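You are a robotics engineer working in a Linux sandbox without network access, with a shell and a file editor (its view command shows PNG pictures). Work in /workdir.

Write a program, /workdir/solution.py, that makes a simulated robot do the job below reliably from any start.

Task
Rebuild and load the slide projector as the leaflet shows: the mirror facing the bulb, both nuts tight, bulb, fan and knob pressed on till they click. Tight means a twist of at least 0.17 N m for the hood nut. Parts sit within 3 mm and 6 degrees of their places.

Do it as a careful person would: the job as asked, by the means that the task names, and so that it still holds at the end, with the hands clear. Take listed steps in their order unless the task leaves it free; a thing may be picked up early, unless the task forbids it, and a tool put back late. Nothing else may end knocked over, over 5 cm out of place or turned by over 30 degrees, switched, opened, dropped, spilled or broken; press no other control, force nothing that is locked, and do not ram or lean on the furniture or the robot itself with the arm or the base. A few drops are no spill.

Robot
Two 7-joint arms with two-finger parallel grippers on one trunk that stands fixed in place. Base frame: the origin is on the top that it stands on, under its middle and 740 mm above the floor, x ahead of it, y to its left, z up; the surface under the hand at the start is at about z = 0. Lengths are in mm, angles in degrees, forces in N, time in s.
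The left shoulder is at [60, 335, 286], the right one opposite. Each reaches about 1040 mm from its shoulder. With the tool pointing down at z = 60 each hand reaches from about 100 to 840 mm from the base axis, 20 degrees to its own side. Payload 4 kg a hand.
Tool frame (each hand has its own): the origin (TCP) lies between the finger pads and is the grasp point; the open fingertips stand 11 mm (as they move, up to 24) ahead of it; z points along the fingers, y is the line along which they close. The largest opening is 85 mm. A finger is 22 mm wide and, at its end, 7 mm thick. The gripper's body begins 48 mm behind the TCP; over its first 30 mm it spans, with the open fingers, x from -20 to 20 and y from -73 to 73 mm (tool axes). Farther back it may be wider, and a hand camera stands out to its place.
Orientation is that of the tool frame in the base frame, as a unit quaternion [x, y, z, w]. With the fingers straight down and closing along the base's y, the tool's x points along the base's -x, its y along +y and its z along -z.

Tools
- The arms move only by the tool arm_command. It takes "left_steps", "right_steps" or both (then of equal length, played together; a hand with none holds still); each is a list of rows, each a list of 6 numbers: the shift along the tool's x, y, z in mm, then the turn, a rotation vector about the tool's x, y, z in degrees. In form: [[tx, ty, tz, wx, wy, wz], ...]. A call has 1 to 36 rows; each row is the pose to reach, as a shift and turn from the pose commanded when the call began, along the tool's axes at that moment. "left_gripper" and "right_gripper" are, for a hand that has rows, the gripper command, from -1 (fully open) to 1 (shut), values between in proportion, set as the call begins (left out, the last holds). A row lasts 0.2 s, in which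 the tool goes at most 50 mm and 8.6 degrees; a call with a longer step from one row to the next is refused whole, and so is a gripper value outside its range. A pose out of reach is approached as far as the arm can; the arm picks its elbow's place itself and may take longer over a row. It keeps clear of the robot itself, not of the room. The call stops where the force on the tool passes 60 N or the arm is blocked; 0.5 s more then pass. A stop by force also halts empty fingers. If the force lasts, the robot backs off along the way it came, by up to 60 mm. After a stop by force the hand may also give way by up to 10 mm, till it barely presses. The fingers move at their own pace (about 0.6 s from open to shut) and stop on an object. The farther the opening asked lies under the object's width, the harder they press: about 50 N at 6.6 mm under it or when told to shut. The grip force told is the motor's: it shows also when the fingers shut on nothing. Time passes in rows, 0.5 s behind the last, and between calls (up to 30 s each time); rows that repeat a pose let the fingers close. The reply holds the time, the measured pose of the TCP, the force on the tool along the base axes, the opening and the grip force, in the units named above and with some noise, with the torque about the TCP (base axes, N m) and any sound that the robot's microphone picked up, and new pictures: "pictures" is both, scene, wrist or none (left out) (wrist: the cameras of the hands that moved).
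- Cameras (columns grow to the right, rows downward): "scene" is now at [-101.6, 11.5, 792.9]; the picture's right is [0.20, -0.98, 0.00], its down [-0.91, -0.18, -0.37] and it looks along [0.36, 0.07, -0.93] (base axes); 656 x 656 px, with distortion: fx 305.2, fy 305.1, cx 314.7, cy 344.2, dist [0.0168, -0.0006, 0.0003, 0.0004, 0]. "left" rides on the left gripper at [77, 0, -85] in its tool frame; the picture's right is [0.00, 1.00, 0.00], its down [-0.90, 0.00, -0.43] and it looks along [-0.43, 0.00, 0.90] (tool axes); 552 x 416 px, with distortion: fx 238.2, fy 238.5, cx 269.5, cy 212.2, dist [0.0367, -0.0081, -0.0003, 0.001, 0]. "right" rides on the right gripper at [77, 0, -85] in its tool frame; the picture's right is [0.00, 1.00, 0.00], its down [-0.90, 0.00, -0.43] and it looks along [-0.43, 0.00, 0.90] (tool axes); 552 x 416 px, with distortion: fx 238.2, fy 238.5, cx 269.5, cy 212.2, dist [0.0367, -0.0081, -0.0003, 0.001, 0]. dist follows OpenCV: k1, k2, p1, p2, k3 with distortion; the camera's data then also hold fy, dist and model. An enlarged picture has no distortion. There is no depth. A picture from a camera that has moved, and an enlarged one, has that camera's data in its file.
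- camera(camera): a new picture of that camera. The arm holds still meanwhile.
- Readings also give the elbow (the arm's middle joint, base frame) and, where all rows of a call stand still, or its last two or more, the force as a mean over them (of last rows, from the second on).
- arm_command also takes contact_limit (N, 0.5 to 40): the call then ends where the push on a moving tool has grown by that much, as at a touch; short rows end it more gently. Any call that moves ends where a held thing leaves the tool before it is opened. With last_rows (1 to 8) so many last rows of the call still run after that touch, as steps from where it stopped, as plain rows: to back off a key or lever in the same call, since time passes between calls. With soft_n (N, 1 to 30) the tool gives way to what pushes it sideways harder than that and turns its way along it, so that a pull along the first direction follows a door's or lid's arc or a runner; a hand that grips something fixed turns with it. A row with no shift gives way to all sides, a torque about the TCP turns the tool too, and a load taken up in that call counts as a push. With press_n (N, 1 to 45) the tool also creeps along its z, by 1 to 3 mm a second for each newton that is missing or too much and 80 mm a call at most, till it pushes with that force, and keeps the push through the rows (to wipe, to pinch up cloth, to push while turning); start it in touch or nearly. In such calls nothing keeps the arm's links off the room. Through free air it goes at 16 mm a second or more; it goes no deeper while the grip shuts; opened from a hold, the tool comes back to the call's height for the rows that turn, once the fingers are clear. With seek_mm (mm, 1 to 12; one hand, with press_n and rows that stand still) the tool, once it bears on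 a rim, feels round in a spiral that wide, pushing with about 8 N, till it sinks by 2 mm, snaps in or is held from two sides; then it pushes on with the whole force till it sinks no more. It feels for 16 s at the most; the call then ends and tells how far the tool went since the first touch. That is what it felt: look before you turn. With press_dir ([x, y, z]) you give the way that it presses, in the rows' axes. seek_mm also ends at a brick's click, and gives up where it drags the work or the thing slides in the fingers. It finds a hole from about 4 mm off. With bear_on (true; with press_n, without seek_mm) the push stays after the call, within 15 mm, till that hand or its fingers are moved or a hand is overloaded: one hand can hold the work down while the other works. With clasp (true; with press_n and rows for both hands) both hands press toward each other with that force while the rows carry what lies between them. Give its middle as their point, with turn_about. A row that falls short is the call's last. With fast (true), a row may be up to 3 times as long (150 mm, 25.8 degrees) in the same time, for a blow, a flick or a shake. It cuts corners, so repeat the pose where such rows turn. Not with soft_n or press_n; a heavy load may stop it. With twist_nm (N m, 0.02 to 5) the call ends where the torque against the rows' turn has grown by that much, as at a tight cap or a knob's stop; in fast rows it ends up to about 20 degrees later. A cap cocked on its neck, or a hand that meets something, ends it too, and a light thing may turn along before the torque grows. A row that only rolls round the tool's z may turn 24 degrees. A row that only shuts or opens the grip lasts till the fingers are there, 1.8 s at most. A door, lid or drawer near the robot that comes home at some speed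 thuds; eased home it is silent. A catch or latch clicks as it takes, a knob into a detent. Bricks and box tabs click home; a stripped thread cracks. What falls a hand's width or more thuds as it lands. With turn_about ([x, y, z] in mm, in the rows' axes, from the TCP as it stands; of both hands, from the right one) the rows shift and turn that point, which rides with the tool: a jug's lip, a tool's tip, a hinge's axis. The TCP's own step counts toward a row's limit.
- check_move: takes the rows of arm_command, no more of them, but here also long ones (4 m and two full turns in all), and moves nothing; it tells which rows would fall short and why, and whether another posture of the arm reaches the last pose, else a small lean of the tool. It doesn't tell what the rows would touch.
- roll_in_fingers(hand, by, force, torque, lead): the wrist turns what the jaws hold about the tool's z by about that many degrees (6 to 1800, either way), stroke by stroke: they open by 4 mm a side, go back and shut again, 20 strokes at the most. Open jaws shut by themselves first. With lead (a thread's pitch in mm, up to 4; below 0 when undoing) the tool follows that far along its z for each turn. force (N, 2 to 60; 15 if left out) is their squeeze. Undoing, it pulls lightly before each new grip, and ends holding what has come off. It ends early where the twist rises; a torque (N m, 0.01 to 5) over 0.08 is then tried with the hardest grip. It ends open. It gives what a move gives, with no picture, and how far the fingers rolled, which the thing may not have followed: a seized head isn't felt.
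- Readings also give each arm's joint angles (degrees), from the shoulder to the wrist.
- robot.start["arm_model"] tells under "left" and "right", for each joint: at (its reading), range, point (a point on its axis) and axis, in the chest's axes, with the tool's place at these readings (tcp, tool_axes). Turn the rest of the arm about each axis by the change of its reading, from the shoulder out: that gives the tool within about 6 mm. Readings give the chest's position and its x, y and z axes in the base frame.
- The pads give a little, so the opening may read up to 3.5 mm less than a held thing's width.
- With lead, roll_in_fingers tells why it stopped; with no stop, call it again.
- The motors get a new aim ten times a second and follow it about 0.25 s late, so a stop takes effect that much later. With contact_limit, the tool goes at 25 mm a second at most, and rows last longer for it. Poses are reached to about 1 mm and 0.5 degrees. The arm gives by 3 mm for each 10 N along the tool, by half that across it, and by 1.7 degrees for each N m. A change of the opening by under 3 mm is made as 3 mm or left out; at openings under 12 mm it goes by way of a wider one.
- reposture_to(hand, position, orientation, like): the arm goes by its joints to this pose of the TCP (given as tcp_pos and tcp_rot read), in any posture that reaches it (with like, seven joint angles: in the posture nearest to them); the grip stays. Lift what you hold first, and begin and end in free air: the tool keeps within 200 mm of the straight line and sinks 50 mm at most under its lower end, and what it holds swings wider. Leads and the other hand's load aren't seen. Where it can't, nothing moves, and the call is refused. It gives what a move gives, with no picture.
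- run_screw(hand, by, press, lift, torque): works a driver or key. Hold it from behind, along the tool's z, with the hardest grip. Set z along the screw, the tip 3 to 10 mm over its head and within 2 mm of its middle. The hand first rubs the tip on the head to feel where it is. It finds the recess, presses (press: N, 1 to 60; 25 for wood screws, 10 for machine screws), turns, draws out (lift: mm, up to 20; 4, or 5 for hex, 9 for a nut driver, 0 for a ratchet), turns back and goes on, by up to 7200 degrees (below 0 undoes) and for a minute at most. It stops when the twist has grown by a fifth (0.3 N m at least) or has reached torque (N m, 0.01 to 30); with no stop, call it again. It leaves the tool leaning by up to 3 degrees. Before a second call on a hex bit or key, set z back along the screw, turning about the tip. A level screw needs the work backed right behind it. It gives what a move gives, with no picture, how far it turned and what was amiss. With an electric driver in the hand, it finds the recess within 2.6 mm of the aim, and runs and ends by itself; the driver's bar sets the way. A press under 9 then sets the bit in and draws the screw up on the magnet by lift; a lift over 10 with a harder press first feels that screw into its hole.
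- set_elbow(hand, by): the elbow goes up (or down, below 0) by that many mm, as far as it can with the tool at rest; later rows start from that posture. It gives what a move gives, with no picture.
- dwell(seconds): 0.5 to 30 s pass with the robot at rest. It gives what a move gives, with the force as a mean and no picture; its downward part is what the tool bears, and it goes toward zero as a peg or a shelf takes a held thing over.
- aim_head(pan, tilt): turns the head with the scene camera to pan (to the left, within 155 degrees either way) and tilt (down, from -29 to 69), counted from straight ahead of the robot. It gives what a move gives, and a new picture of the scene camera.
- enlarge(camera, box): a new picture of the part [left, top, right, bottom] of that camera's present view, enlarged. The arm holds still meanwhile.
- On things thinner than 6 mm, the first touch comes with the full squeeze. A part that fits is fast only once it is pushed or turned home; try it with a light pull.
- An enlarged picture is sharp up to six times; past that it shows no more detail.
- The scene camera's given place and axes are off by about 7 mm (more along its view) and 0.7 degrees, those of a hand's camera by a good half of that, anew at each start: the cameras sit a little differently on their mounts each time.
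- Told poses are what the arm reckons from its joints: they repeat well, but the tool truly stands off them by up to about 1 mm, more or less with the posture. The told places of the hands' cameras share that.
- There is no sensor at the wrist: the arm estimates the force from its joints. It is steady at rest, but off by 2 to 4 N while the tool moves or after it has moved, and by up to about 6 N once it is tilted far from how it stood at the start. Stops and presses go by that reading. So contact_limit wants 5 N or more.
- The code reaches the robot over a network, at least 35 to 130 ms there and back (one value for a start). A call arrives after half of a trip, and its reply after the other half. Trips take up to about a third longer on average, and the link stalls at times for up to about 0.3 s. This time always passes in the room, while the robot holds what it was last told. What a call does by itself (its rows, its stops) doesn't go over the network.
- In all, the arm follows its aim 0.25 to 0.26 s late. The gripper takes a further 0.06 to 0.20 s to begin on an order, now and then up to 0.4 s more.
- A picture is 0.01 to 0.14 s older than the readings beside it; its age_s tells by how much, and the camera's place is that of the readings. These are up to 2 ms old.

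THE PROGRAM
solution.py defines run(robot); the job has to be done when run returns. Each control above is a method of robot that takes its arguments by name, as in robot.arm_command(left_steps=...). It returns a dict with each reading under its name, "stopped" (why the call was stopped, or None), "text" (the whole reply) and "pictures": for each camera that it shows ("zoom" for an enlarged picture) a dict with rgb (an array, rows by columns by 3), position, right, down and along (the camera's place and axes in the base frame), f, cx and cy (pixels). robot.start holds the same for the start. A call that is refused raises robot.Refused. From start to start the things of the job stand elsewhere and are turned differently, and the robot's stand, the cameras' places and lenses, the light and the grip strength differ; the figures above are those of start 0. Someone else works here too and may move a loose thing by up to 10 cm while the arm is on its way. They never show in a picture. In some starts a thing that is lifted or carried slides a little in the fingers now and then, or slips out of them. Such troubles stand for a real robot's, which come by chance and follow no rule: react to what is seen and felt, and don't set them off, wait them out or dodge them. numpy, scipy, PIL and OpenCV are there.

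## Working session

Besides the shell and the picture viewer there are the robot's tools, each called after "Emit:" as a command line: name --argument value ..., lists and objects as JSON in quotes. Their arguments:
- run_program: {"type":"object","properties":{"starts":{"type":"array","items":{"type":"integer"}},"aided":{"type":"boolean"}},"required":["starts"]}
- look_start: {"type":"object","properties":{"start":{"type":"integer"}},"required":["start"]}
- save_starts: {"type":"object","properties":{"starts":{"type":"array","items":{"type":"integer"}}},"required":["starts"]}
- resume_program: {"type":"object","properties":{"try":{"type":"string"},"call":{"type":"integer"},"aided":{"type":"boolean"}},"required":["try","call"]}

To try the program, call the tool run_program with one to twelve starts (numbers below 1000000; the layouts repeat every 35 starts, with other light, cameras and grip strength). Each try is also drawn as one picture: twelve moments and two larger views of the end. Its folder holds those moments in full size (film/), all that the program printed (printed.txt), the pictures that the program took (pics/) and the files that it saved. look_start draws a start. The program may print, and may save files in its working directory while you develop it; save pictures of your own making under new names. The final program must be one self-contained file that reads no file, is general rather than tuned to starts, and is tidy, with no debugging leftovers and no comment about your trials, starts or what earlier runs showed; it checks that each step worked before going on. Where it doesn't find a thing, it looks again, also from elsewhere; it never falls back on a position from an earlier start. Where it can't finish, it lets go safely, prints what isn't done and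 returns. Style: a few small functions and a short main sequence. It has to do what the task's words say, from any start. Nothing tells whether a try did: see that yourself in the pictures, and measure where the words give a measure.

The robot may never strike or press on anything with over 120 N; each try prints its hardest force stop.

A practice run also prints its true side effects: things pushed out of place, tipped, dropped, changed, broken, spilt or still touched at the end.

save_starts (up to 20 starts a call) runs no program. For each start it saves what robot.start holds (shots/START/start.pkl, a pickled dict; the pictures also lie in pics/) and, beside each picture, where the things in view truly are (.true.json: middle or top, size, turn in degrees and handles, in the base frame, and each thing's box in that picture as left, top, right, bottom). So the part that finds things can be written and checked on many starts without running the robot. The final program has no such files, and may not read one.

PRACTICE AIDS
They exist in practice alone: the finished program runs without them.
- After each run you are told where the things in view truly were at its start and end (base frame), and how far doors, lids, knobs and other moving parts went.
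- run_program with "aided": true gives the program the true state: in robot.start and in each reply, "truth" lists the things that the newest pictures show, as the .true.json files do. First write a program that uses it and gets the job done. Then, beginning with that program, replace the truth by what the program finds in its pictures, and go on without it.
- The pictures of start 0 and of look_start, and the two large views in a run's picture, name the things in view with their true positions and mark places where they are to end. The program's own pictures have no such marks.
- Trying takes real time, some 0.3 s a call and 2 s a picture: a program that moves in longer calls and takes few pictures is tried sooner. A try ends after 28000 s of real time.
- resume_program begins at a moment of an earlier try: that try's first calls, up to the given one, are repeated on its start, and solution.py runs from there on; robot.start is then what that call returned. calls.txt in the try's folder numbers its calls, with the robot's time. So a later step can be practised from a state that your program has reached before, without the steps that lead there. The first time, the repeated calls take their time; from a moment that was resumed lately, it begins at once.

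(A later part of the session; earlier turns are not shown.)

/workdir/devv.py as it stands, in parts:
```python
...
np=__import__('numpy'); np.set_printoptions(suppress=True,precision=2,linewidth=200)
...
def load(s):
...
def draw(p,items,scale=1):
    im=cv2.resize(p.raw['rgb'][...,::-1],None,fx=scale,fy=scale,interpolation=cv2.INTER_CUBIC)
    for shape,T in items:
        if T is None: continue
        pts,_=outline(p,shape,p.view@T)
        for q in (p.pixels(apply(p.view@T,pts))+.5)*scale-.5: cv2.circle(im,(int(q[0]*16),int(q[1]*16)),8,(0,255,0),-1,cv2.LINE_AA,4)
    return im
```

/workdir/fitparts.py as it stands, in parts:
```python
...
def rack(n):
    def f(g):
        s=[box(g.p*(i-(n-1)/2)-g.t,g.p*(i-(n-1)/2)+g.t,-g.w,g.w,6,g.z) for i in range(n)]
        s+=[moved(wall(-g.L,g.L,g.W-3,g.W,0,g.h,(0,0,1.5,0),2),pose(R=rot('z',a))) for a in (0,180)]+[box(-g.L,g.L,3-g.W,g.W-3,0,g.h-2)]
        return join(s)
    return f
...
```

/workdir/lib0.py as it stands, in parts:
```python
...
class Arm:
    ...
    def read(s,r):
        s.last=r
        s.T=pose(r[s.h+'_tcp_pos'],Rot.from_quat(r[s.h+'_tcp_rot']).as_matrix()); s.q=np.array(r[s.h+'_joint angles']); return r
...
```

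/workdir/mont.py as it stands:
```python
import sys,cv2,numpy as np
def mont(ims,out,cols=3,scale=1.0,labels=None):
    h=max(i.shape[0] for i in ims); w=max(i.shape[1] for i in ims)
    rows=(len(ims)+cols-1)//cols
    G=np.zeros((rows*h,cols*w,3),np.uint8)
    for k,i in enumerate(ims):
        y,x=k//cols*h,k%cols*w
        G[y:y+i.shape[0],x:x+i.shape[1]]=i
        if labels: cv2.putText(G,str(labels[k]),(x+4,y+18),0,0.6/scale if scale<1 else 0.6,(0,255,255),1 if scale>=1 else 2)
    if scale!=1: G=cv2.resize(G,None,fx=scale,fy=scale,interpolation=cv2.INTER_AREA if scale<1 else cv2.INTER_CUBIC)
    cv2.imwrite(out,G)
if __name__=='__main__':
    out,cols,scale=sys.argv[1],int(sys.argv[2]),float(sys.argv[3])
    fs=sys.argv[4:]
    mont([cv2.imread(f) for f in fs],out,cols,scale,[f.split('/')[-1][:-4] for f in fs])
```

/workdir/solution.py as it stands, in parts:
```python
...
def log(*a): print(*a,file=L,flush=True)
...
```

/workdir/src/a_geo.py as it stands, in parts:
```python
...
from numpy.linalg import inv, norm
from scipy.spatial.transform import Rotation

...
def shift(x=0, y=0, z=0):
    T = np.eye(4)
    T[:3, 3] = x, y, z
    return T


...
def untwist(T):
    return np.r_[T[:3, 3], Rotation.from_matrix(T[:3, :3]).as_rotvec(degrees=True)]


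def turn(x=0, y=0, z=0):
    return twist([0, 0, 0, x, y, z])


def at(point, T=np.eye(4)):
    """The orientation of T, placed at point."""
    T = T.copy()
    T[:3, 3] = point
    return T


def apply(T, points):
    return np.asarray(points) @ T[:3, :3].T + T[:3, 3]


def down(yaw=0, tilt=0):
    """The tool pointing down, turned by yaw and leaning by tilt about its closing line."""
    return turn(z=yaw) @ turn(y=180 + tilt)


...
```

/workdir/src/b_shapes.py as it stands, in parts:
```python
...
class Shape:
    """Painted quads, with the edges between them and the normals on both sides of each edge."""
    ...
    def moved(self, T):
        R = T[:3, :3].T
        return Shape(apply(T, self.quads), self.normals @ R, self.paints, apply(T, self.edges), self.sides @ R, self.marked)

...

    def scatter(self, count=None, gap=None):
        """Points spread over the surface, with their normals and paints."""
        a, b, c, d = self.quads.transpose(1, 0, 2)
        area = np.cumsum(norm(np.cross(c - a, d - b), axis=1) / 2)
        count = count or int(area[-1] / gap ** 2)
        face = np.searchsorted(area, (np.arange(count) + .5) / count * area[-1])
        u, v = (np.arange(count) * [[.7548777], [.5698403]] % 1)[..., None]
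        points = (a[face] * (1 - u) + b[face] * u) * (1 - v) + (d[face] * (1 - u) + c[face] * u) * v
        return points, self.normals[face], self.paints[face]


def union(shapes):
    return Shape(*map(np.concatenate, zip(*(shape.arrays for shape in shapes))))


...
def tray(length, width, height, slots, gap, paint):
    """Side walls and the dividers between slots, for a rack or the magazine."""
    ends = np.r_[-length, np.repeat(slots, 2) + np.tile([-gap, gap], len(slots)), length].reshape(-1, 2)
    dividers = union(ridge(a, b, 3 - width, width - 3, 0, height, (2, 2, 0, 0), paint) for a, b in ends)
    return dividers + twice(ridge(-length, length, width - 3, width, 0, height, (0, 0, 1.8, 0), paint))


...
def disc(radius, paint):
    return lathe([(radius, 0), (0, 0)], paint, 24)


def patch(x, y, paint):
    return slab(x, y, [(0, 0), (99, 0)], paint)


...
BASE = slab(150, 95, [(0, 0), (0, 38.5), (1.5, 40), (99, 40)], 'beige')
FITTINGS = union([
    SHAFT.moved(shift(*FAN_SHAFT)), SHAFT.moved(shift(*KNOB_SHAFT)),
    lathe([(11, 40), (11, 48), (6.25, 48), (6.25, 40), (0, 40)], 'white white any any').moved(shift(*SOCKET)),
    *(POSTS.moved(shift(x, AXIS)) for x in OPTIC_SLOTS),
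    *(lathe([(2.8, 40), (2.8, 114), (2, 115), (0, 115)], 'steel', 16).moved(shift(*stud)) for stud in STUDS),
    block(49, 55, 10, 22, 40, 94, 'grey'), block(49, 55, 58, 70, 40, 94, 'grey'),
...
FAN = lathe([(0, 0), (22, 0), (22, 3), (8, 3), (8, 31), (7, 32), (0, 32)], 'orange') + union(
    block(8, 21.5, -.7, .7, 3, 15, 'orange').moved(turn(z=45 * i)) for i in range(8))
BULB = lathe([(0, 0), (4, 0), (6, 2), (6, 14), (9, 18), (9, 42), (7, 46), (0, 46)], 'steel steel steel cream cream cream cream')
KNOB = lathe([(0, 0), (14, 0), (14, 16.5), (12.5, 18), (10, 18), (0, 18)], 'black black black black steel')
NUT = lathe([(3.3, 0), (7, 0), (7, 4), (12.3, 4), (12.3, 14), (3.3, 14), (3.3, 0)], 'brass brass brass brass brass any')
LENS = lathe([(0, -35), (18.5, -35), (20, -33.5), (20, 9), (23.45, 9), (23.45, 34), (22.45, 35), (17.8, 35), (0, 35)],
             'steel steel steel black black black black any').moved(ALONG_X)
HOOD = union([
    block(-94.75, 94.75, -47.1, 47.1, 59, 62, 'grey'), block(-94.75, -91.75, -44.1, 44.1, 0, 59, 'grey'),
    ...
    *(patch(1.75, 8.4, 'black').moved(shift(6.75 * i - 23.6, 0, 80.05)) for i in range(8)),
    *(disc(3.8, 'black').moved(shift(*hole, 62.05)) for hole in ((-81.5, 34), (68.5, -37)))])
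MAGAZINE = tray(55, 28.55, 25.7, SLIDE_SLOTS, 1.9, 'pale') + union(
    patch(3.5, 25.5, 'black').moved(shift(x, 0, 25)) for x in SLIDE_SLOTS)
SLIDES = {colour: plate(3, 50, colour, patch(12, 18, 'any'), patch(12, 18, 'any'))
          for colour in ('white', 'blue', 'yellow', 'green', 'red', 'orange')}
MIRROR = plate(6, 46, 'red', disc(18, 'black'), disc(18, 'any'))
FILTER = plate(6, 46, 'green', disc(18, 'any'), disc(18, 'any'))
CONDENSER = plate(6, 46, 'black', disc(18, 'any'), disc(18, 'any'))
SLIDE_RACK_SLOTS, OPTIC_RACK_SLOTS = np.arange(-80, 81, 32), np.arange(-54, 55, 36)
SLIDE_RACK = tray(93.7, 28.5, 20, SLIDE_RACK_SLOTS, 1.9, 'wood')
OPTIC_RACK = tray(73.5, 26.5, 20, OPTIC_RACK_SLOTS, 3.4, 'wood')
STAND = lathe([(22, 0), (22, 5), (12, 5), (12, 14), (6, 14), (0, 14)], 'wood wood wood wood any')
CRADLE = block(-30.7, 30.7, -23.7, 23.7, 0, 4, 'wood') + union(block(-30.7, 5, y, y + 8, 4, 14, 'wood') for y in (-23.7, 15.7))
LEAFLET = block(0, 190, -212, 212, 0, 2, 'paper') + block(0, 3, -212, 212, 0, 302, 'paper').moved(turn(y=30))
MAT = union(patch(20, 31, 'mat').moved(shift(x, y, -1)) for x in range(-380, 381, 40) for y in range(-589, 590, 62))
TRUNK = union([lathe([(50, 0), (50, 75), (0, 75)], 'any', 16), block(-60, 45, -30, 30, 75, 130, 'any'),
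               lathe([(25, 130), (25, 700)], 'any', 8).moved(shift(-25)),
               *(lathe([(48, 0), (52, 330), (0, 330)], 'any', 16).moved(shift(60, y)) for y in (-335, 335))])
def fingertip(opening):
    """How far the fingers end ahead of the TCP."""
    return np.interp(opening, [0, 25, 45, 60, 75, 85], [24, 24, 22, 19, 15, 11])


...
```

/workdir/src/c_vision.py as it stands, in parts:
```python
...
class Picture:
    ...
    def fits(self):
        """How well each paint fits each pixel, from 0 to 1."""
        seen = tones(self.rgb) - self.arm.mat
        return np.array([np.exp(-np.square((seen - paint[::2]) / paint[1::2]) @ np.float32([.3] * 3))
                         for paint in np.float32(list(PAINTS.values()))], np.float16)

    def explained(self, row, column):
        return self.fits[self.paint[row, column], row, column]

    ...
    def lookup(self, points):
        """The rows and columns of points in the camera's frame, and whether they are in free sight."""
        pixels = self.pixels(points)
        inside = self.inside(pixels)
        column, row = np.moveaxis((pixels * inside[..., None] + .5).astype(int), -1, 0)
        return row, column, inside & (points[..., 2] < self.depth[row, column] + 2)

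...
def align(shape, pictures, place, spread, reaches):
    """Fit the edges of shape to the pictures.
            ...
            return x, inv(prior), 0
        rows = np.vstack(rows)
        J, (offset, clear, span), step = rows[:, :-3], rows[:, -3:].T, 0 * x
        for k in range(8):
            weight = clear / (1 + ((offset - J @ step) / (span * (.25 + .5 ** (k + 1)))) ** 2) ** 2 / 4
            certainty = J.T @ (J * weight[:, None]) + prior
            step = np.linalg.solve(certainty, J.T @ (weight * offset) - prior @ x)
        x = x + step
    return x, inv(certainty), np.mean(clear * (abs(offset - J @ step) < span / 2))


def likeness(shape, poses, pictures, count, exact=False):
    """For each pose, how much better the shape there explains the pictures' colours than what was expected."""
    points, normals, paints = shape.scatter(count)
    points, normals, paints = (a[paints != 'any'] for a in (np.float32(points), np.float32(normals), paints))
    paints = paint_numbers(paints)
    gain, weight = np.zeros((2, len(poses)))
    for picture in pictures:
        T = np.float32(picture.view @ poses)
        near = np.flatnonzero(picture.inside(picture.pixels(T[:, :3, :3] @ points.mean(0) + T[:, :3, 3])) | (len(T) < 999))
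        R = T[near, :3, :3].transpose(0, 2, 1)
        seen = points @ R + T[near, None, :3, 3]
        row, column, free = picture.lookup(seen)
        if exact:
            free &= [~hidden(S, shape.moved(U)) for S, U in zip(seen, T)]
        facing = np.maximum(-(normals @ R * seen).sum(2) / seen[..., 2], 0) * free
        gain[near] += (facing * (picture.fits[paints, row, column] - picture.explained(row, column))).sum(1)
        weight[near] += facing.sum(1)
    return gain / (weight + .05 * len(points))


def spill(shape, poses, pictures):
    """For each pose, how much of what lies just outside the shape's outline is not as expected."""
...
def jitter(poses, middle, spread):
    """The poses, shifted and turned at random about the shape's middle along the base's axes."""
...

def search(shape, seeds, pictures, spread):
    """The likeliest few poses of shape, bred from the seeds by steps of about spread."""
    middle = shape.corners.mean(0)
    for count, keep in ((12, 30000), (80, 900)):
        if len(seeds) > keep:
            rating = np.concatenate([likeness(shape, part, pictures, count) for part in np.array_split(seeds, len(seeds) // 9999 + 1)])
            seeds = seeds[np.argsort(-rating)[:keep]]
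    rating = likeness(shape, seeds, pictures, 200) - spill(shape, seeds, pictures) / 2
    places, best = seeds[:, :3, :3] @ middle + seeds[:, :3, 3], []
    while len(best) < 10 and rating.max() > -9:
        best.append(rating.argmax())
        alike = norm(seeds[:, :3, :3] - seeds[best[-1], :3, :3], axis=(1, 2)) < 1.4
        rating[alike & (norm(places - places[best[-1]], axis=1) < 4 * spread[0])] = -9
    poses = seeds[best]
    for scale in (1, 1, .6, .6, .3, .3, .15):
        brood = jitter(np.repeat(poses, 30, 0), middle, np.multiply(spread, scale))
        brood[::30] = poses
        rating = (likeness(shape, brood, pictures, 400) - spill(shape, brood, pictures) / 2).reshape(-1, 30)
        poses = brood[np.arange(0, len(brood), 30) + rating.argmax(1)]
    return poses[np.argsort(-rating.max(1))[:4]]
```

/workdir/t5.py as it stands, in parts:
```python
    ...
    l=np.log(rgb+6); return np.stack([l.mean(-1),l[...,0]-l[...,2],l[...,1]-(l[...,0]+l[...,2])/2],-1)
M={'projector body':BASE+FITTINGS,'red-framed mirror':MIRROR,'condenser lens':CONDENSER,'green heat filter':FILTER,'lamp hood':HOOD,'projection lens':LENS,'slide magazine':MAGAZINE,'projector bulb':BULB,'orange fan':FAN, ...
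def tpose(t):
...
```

```bash
cd /workdir; python3 - <<'E'
s=open('src/b_shapes.py').read()
s=s.replace("MAT = union(patch(20, 31, 'mat').moved(shift(x, y, -1)) for x in range(-380, 381, 40) for y in range(-589, 590, 62))\n","")
s=s.replace('''    def scatter(''','''    def painted(self, paint):
        return Shape(self.quads, self.normals, np.full(len(self.paints), paint), *self.arrays[3:])

    def scatter(''')
s=s.replace('''HOOD = union([''','''HOOD_HOLES = union(disc(3.8, 'black').moved(shift(*hole, 62.05)) for hole in ((-81.5, 34), (68.5, -37)))
HOOD = union([''').replace("""    *(disc(3.8, 'black').moved(shift(*hole, 62.05)) for hole in ((-81.5, 34), (68.5, -37)))])""","    HOOD_HOLES])")
open('src/b_shapes.py','w').write(s)
s=open('src/c_vision.py').read()
s=s.replace("np.mean(clear * (abs(offset - J @ step) < span / 2))","(clear * (abs(offset - J @ step) < span / 2)).sum() / (len(clear) + 8)")
a=s.index('def search')
s=s[:a]+'''def distinct(poses, rating, middle, gap, count):
    """The best poses, leaving out near copies of better ones."""
    places, best, left = poses[:, :3, :3] @ middle + poses[:, :3, 3], [], np.argsort(-rating)
    while len(left) and len(best) < count:
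        best.append(left[0])
        turned = norm(poses[left, :3, :3] - poses[left[0], :3, :3], axis=(1, 2)) > 1
        left = left[turned | (norm(places[left] - places[left[0]], axis=1) > gap)]
    return poses[best]


def search(shape, seeds, pictures, spread):
    """The likeliest few poses of shape, bred from the seeds by steps of about spread."""
    middle = shape.corners.mean(0)
    for count, keep in ((16, 15000), (80, 900)):
        if len(seeds) > keep:
            parts = np.array_split(seeds, len(seeds) // 9999 + 1)
            seeds = seeds[np.argsort(-np.concatenate([likeness(shape, part, pictures, count) for part in parts]))[:keep]]

    def rate(poses):
        return likeness(shape, poses, pictures, 400) - spill(shape, poses, pictures) / 2

    poses = distinct(seeds, rate(seeds), middle, 4 * spread[0], 10)
    for scale in (1, 1, .6, .6, .3, .3, .15):
        brood = jitter(np.repeat(poses, 30, 0), middle, np.multiply(spread, scale))
        brood[::30] = poses
        rating = rate(brood).reshape(-1, 30)
        poses = brood[np.arange(0, len(brood), 30) + rating.argmax(1)]
    return distinct(poses, rating.max(1), middle, 2 * spread[0], 4)


def vote(points, pictures, measure):
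    """The mean of measure(picture, row, column) over the pictures that show each point."""
    total, count = np.zeros((2, *points.shape[:-1]))
    for picture in pictures:
        row, column, free = picture.lookup(apply(picture.view, points))
        total += free * measure(picture, row, column)
        count += free
    return total / np.maximum(count, 1)


def grid(low, high, step, z=0):
    x, y = np.meshgrid(np.arange(low[0], high[0], step), np.arange(low[1], high[1], step), indexing='ij')
    return np.stack([x, y, np.full(x.shape, z)], -1)
'''
open('src/c_vision.py','w').write(s)
E
cat > src/d_things.py <<'E'


# ---------------------------------------------------------------- the things

class Thing:
    """Something on the table. It lies loose or rides on a base: another thing or a hand."""

    def __init__(self, name, shape, rests=(np.eye(4),), spins=(np.eye(4),), grips=(), edges=None, gap=3):
        self.name, self.shape, self.rests, self.spins, self.grips = name, shape, rests, spins, grips
        self.edges = edges or shape
        self.cloud = np.r_[shape.scatter(gap=gap)[0], shape.corners]
        self.base = self.local = None

    @property
    def pose(self):
        return self.local if self.base is None else self.base.pose @ self.local

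    def put(self, pose, base=None):
        self.base, self.local = base, pose if base is None or pose is None else inv(base.pose) @ pose

    def rides(self, other):
        return self is other or self.base is other or isinstance(self.base, Thing) and self.base.rides(other)


class Grip:
    """A way to hold a part: the tool's pose in the part's frame, with the fingertips depth past a point."""

    def __init__(self, point, width, depth, yaw=0, tilt=0, cost=0, drop=0):
        self.tool = shift(*point) @ down(yaw, tilt) @ shift(z=depth - fingertip(width))
        self.width, self.cost, self.drop = width, cost, drop


def grips(point, width, depth, yaws=(0,), tilts=(0, 12, -12, 25, -25), cost=0, drop=0):
    return [Grip(point, width, depth - 7 * abs(np.sin(np.radians(tilt))), yaw, tilt, cost + abs(tilt) / 10, drop)
            for yaw in yaws for tilt in tilts]


ROUND = [turn(z=a) for a in range(0, 360, 15)]
EITHER_WAY = [np.eye(4), turn(z=180)]


def slide(colour):
    return Thing(f'{colour} slide', SLIDES[colour], spins=EITHER_WAY,
                 grips=grips((0, 0, 18), 50, 7) + grips((0, 0, 20), 3, 4, (90,), cost=3, drop=4))


def optic(name, shape, spins=EITHER_WAY):
    return Thing(name, shape, spins=spins, grips=grips((0, 0, 17), 6, 5, (90, -90)) + grips((0, 0, 16), 46, 7, (0, 180), cost=1))


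class Table:
    """All that is known of the things on the table."""

    def __init__(self):
        self.trunk = Thing('trunk', TRUNK, gap=8)
        self.trunk.put(np.eye(4))
        self.mat = None
        self.body = Thing('body', BASE + FITTINGS, edges=FITTINGS)
        self.leaflet = Thing('leaflet', LEAFLET, gap=7)
        self.slide_rack, self.optic_rack = Thing('slide rack', SLIDE_RACK), Thing('optics rack', OPTIC_RACK)
        self.fixtures = [Thing('cradle', CRADLE), Thing('stand', STAND, spins=ROUND)]
        self.fan = Thing('fan', FAN, spins=ROUND, grips=grips((0, 0, 26), 16, 8))
        self.bulb = Thing('bulb', BULB, [shift(z=9) @ turn(y=90) @ shift(z=-23)], ROUND,
                          [Grip((0, 0, 35), 18, .5, 0, tilt, abs(abs(tilt) - 45) / 10) for tilt in (45, -45, 35, -35, 55, -55)])
        self.optics = [optic('mirror', MIRROR, EITHER_WAY[:1]), optic('rear condenser', CONDENSER),
                       optic('heat filter', FILTER), optic('front condenser', CONDENSER)]
        self.hood = Thing('hood', HOOD, grips=grips((0, 0, 73), 24, 8, (0, 180)))
        self.nuts = [Thing(f'{which} nut', NUT, spins=ROUND, grips=grips((0, 0, 10), 24.5, 5.5)) for which in ('rear', 'front')]
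        self.knob = Thing('knob', KNOB, spins=ROUND, grips=grips((0, 0, 12), 28, 8))
        self.lens = Thing('lens', LENS, [shift(z=22.9) @ turn(y=-4.7)], grips=grips((23, 0, 0), 46.9, 10, (0, 180)))
        self.magazine = Thing('magazine', MAGAZINE, spins=EITHER_WAY, grips=grips((0, 0, 22), 57.1, 4, tilts=(0, 10, -10), drop=5))
        self.slides = [slide(colour) for colour in SLIDES]
        self.loose = [self.body, self.leaflet, self.hood, self.slide_rack, self.optic_rack, self.magazine,
                      *self.fixtures, self.fan, self.lens, self.bulb, *self.nuts, self.knob]
        self.racks = {self.slide_rack: (self.slides, SLIDE_RACK_SLOTS, 31), self.optic_rack: (self.optics, OPTIC_RACK_SLOTS, 29)}

    def known(self, but=()):
        return [thing for thing in (self.trunk, *self.loose, *self.optics, *self.slides)
                if thing.local is not None and not any(thing.rides(other) for other in but)]

    def expect(self, pictures, but):
        """Let the pictures expect the mat and all known things but some."""
        shapes = [self.mat] + [thing.shape.moved(thing.pose) for thing in self.known(but)]
        for picture in pictures:
            picture.expect(shapes)

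    def cloud(self, but=()):
        return np.vstack([apply(thing.pose, thing.cloud) for thing in self.known(but)])

    def measure_mat(self, pictures):
        ground = grid((-200, -900), (900, 900), 10)
        blue = vote(ground, pictures, lambda picture, row, column: picture.fits[1, row, column]) > .6
        xs, ys = ground[blue.sum(1) > 25, 0, 0], ground[0, blue.sum(0) > 15, 1]
        self.low, self.high = np.array([xs[0], ys[0]]), np.array([xs[-1], ys[-1]]) + 10
        self.mat = union(patch(25, 25, 'mat').moved(shift(*corner + [25, 25, -1]))
                         for corner in grid(self.low - 10, self.high - 20, 50).reshape(-1, 3))

    def figure(self, thing):
        """The shape that a thing shows together with what rides on it."""
        if thing in self.racks and thing.local is None:
            plates, slots, height = self.racks[thing]
            return union([thing.shape] + [plates[0].shape.painted('any').moved(shift(x, 0, height)) for x in slots])
        return union([thing.shape] + [other.shape.moved(inv(thing.pose) @ other.pose)
                                      for other in self.known() if other is not thing and other.rides(thing)])

    def find(self, thing, pictures, low, high):
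        """The merit and the pose of the best match for a thing that lies on the table between low and high."""
        self.expect(pictures, [thing])
        shape, matches = self.figure(thing), [(0, None)]
        for rest in thing.rests:
            corners = apply(rest, shape.corners)
            middle, size = corners.mean(0), np.ptp(corners[:, :2], axis=0)
            step = np.clip(size.min() / 5, 4, 20)
            spots = grid(low, high, step, middle[2]).reshape(-1, 3)
            spots = spots[vote(spots, pictures, lambda picture, row, column: 1 - picture.explained(row, column)) > .25]
            angle = np.degrees(step / size.max())
            yaws = [0] if thing.spins is ROUND and rest[2, 2] > .99 else np.arange(0, 360, 2 * angle)
            seeds = np.array([turn(z=yaw) @ shift(*-middle) @ rest for yaw in yaws])[None].repeat(len(spots), 0)
            seeds[..., :3, 3] += spots[:, None]
            if len(spots):
                poses = list(search(shape, seeds.reshape(-1, 4, 4), pictures, [step / 2, step / 2, 0, 0, 0, angle]))
                poses.append(poses[0] @ inv(rest) @ turn(z=180) @ rest)
                matches += [judge(shape, pose, pictures, [4, 4, .3, .05, .05, 6], (6, 4, 3, 2, 1.5)) for pose in poses]
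        return max(matches, key=lambda match: match[0])

    def sort_plates(self, rack, pictures):
        """Tell by their colours which plate stands in which slot of a rack."""
        plates, slots, height = self.racks[rack]
        places = rack.pose @ np.array([shift(x, 0, height) for x in slots])
        self.expect(pictures, plates)
        rims = [patch(plate.shape.corners[:, 0].max() - .5, 20, plate.shape.paints[0]).moved(shift(z=plate.shape.corners[:, 2].max()))
                for plate in plates]
        rating = [likeness(rim, places, pictures, 40) for rim in rims]
        for plate, slot in zip(plates, linear_sum_assignment(rating, maximize=True)[1]):
            plate.put(places[slot], rack)

    def take_stock(self, pictures, things):
        """Find these things on the table, the clearest first. Gives those that are still missing."""
        matches = {}
        for thing in things:
            matches[thing] = self.find(thing, pictures, self.low, self.high)
            if np.ptp(thing.shape.corners, axis=0).max() > 100:
                self.accept(thing, matches.pop(thing), pictures)
        while matches:
            thing = max(matches, key=lambda thing: matches[thing][0])
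            if self.accept(thing, matches.pop(thing), pictures):
                for other, (_, pose) in matches.items():
                    if pose is not None and norm(pose[:3, 3] - thing.pose[:3, 3]) < 60:
                        matches[other] = self.find(other, pictures, self.low, self.high)
        return [thing for thing in things if thing.local is None]

    def accept(self, thing, match, pictures):
        merit, pose = match
        log('match', thing.name, merit, pose)  #dev
        if merit > .75:
            fresh = thing.local is None
            thing.put(pose)
            if fresh and thing in self.racks:
                self.sort_plates(thing, pictures)
        return merit > .75


def judge(shape, pose, pictures, spread, reaches):
    """Fit a shape's edges from pose on, by steps along the base's axes. Gives the match's merit and its pose."""
    def stepped(x):
        return at(pose[:3, 3] + x[:3], turn(*x[3:]) @ pose)

    x, _, share = align(shape, pictures, lambda x, picture: picture.view @ stepped(x), spread, reaches)
    poses = stepped(x)[None]
    return share + likeness(shape, poses, pictures, 600, True)[0] - spill(shape, poses, pictures)[0] / 2, poses[0]
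E
sed -i 's/^from scipy.spatial.transform import Rotation/from scipy.optimize import linear_sum_assignment\nfrom scipy.spatial.transform import Rotation/' src/a_geo.py
sed -i 's/\[a-c\]_/[a-d]_/' devv.py
cat > t7.py <<'E'
from devv import *
import devv
cal=pickle.load(open('calib.pkl','rb')); GT=pickle.load(open('gt.pkl','rb'))
R=[]
devv.log=lambda *a: R.append(f'{a[1][:9]} {a[2]:.2f}')
alias={'body':'projector body','hood':'lamp hood','slide rack':'srack','optics rack':'orack','magazine':'slide magazine','fan':'orange fan','lens':'projection lens','bulb':'projector bulb','knob':'focus knob','mirror':'red-framed mirror','heat filter':'green heat filter',**{c+' slide':c+' photo slide' for c in SLIDES}}
for s in map(int,sys.argv[1:]):
    arms,P,truth=load(s); P=[p for p in P if p.name=='survey']
    for h in arms: arms[h].eye=cal[s,h][0]
    t0=time.time(); W=Table(); W.measure_mat(P); R.clear(); miss=W.take_stock(P,W.loose)
    print(s,W.low,W.high,round(time.time()-t0),[m.name for m in miss],*R)
    for t in W.known():
        g=[U for m,U in GT[s] if m==alias.get(t.name)]
        if g and norm(g[0][:2,3]-t.pose[:2,3])>5: print('   ERR',t.name,t.pose[:2,3],g[0][:2,3])
        if g and t.name in('body','hood') and abs(untwist(t.pose@inv(g[0]))[5])>5: print('   YAW',t.name)
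    print('   small',*[t.pose[:2,3].round() for t in (*W.nuts,W.knob) if t.local is not None])
E
export OMP_NUM_THREADS=1 OPENBLAS_NUM_THREADS=1; (time python3 t7.py 0 1 2 3 4 5 > tmp/o1) 2>&1 | grep -v '^$' | head -20 & python3 t7.py 6 7 8 9 10 11 > tmp/o2; wait; cat tmp/o1 tmp/o2
```

```text
real	3m39.317s
user	3m37.640s
sys	0m0.479s
0 [ -60 -540] [740 690] 42 ['bulb'] body 1.41 leaflet 1.20 hood 1.29 slide rac 1.13 optics ra 1.24 magazine 1.22 stand 1.38 front nut 1.33 fan 1.23 cradle 1.17 lens 1.12 rear nut 1.10 knob 0.91 bulb 0.65
   small [ 172. -336.] [ 429. -366.] [  45. -104.]
1 [ -60 -540] [730 690] 41 ['fan'] body 1.34 leaflet 0.84 hood 1.23 slide rac 1.30 optics ra 1.13 magazine 1.25 rear nut 1.50 stand 1.47 bulb 1.46 front nut 1.31 lens 1.19 cradle 1.16 knob 1.03 fan 0.74
   YAW hood
   small [ 425. -372.] [ 583. -410.] [ 512. -234.]
2 [ -60 -640] [740 600] 33 [] body 1.32 leaflet 0.98 hood 1.28 slide rac 1.17 optics ra 1.24 magazine 1.20 stand 1.58 front nut 1.35 rear nut 1.27 cradle 1.17 fan 1.13 lens 1.13 knob 0.95 bulb 0.81
   ERR bulb [524.44 161.71] [458.4  194.94]
   small [ 262. -440.] [ 196. -458.] [  69. -174.]
3 [ -60 -490] [730 740] 33 ['rear nut'] body 1.31 leaflet 1.07 hood 1.25 slide rac 1.29 optics ra 1.07 magazine 1.40 bulb 1.38 stand 1.37 cradle 1.32 lens 1.30 front nut 1.30 fan 1.11 knob 0.96 rear nut 0.54
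   YAW hood
   small [479. 144.] [ 479. -253.]
4 [ -60 -550] [740 690] 34 [] body 1.24 leaflet 1.03 hood 1.36 slide rac 1.14 optics ra 1.20 magazine 1.36 stand 1.36 cradle 1.18 rear nut 1.14 bulb 1.10 knob 1.01 lens 1.01 fan 0.99 front nut 0.88
   small [462. -84.] [ 382. -309.] [273. -32.]
5 [ -60 -540] [740 690] 34 [] body 1.31 leaflet 0.96 hood 1.11 slide rac 1.09 optics ra 1.23 magazine 1.33 stand 1.24 bulb 1.18 cradle 1.18 rear nut 1.12 lens 1.09 front nut 1.07 fan 1.00 knob 0.85
   small [ 482. -266.] [ 380. -265.] [ 515. -314.]
6 [ -60 -640] [730 600] 33 [] body 1.23 leaflet 0.95 hood 0.91 slide rac 1.18 optics ra 1.01 magazine 1.31 stand 1.28 bulb 1.28 cradle 1.22 lens 1.20 front nut 1.19 rear nut 1.01 fan 1.00 knob 0.95
   small [ 136. -159.] [457. -76.] [ 166. -295.]
7 [ -60 -440] [730 740] 32 [] body 1.32 leaflet 0.96 hood 1.08 slide rac 1.20 optics ra 1.17 magazine 1.40 stand 1.38 bulb 1.24 cradle 1.20 rear nut 1.12 lens 1.03 fan 1.00 front nut 0.98 knob 0.90
   YAW hood
   small [ 517. -164.] [ 296. -327.] [ 401. -286.]
8 [ -60 -440] [730 760] 32 [] body 1.33 leaflet 1.02 hood 1.02 slide rac 1.20 optics ra 1.10 magazine 1.32 stand 1.28 cradle 1.19 front nut 1.19 rear nut 1.12 lens 1.08 fan 1.07 knob 0.99 bulb 0.91
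   small [ 343. -288.] [ 455. -149.] [113. 160.]
9 [ -60 -540] [730 690] 34 [] body 1.24 leaflet 1.01 hood 1.12 slide rac 1.07 optics ra 1.18 magazine 1.24 stand 1.40 bulb 1.38 cradle 1.25 knob 1.06 lens 1.03 rear nut 1.01 front nut 0.88 fan 0.85
   YAW hood
   small [ 518. -247.] [ 225. -363.] [379. -89.]
10 [ -60 -540] [740 690] 33 [] body 1.32 leaflet 1.01 hood 1.17 slide rac 1.06 optics ra 1.06 magazine 1.14 stand 1.34 bulb 1.13 knob 1.12 cradle 1.12 fan 1.10 rear nut 1.07 front nut 1.01 lens 0.78
   small [ 281. -119.] [ 296. -333.] [ 427. -447.]
11 [ -60 -540] [730 690] 32 [] body 1.31 leaflet 1.04 hood 1.28 slide rac 1.23 optics ra 1.22 magazine 1.14 stand 1.36 fan 1.29 bulb 1.28 front nut 1.27 lens 1.21 cradle 1.08 knob 1.07 rear nut 0.95
   small [ 230. -336.] [  63. -157.] [ 416. -466.]
```

```bash
cd /workdir; cat > t8.py <<'E'
from devv import *
import devv
cal=pickle.load(open('calib.pkl','rb'))
devv.log=lambda *a: None
ims=[]
for s in (0,2,3):
    arms,P,truth=load(s); P=[p for p in P if p.name=='survey']
    for h in arms: arms[h].eye=cal[s,h][0]
    W=Table(); W.measure_mat(P); W.take_stock(P,[W.body,W.leaflet]); print(W.leaflet.pose[:3,3])
    for p in P: p.expect([])
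    ims+=[draw(P[i],[(LEAFLET,W.leaflet.pose)]) for i in (1,3,6,8)]
mont(ims,'tmp/m.png',4,.85)
E
python3 t8.py
```

```text
[691.68  80.01  -0.01]
[713.57  15.46  -0.01]
[712.68 101.81   0.02]
```

View /workdir/tmp/m.png

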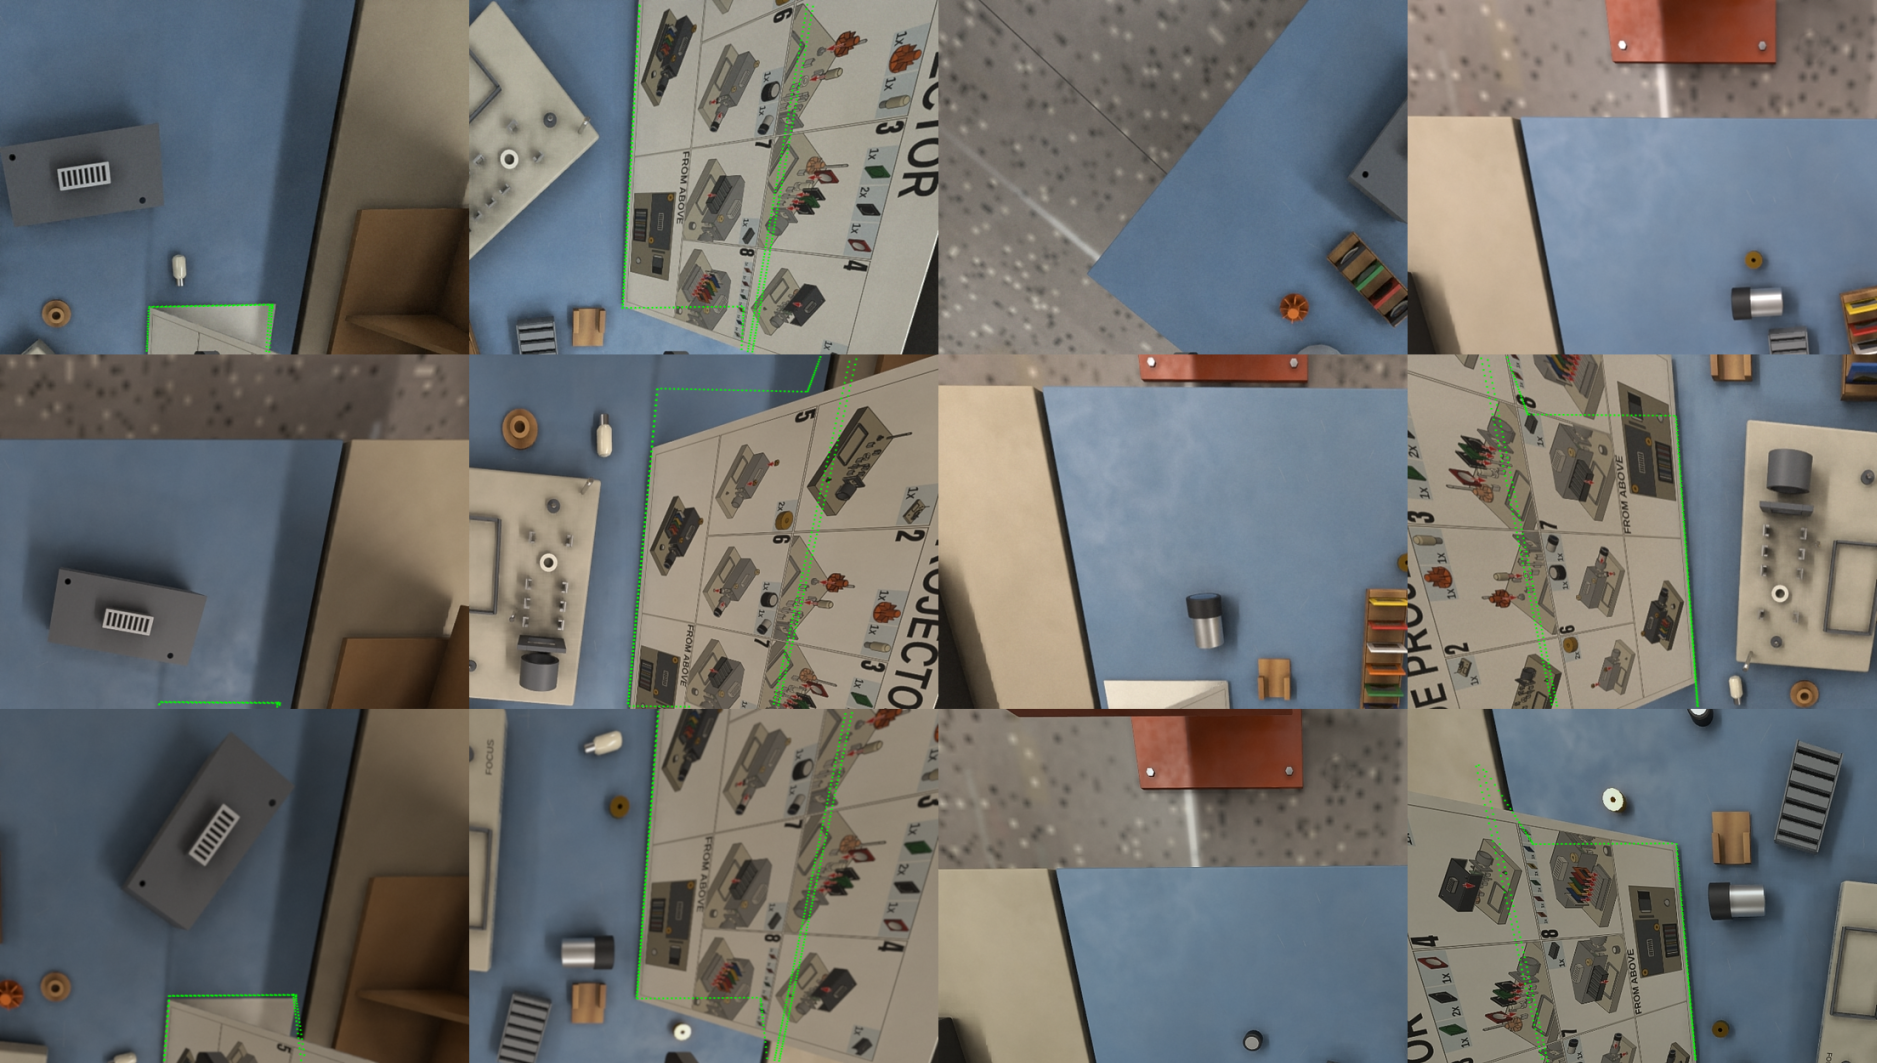

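```bash
cd /workdir; python3 - <<'E'
s=open('src/c_vision.py').read()
s=s.replace("/ seen[..., 2], 0) * free\n","/ seen[..., 2], 0) * free * (picture.paint[row, column] > 0)\n")
open('src/c_vision.py','w').write(s)
s=open('src/d_things.py').read()
s=s.replace("grips=(), edges=None, gap=3):","grips=(), edges=None, gap=3, yaws=(0, 360)):").replace("        self.edges = edges or shape\n","        self.edges, self.yaws = edges or shape, yaws\n")
s=s.replace("LEAFLET, gap=7)","LEAFLET, gap=7, yaws=(-30, 30))")
s=s.replace("np.arange(0, 360, 2 * angle)","np.arange(*thing.yaws, 2 * angle)")
s=s.replace("                poses.append(poses[0] @ inv(rest) @ turn(z=180) @ rest)\n","                poses += [poses[0] @ inv(rest) @ turn(z=180) @ rest] * (np.ptp(thing.yaws) > 180)\n")
open('src/d_things.py','w').write(s)
E
export OMP_NUM_THREADS=1 OPENBLAS_NUM_THREADS=1; (python3 t7.py 0 1 2 3 4 5 > tmp/o1 2>&1 & python3 t7.py 6 7 8 9 10 11 > tmp/o2 2>&1; wait; cat tmp/o1 tmp/o2 | grep -v small | cut -c1-260)
```

```text
Traceback (most recent call last):
  File "/workdir/t7.py", line 10, in <module>
    t0=time.time(); W=Table(); W.measure_mat(P); R.clear(); miss=W.take_stock(P,W.loose)
                                                                 ~~~~~~~~~~~~^^^^^^^^^^^
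  File "/workdir/src/d_things.py", line 141, in take_stock
    matches[thing] = self.find(thing, pictures, self.low, self.high)
                     ~~~~~~~~~^^^^^^^^^^^^^^^^^^^^^^^^^^^^^^^^^^^^^^
  File "/workdir/src/d_things.py", line 122, in find
    poses += [poses[0] @ inv(rest) @ turn(z=180) @ rest] * (np.ptp(thing.yaws) > 180)
             ~~~~~~~~~~~~~~~~~~~~~~~~~~~~~~~~~~~~~~~~~~~~^~~~~~~~~~~~~~~~~~~~~~~~~~~~
TypeError: can't multiply sequence by non-int of type 'numpy.bool'
Traceback (most recent call last):
  File "/workdir/t7.py", line 10, in <module>
    t0=time.time(); W=Table(); W.measure_mat(P); R.clear(); miss=W.take_stock(P,W.loose)
                                                                 ~~~~~~~~~~~~^^^^^^^^^^^
  File "/workdir/src/d_things.py", line 141, in take_stock
    matches[thing] = self.find(thing, pictures, self.low, self.high)
                     ~~~~~~~~~^^^^^^^^^^^^^^^^^^^^^^^^^^^^^^^^^^^^^^
  File "/workdir/src/d_things.py", line 122, in find
    poses += [poses[0] @ inv(rest) @ turn(z=180) @ rest] * (np.ptp(thing.yaws) > 180)
             ~~~~~~~~~~~~~~~~~~~~~~~~~~~~~~~~~~~~~~~~~~~~^~~~~~~~~~~~~~~~~~~~~~~~~~~~
TypeError: can't multiply sequence by non-int of type 'numpy.bool'
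```

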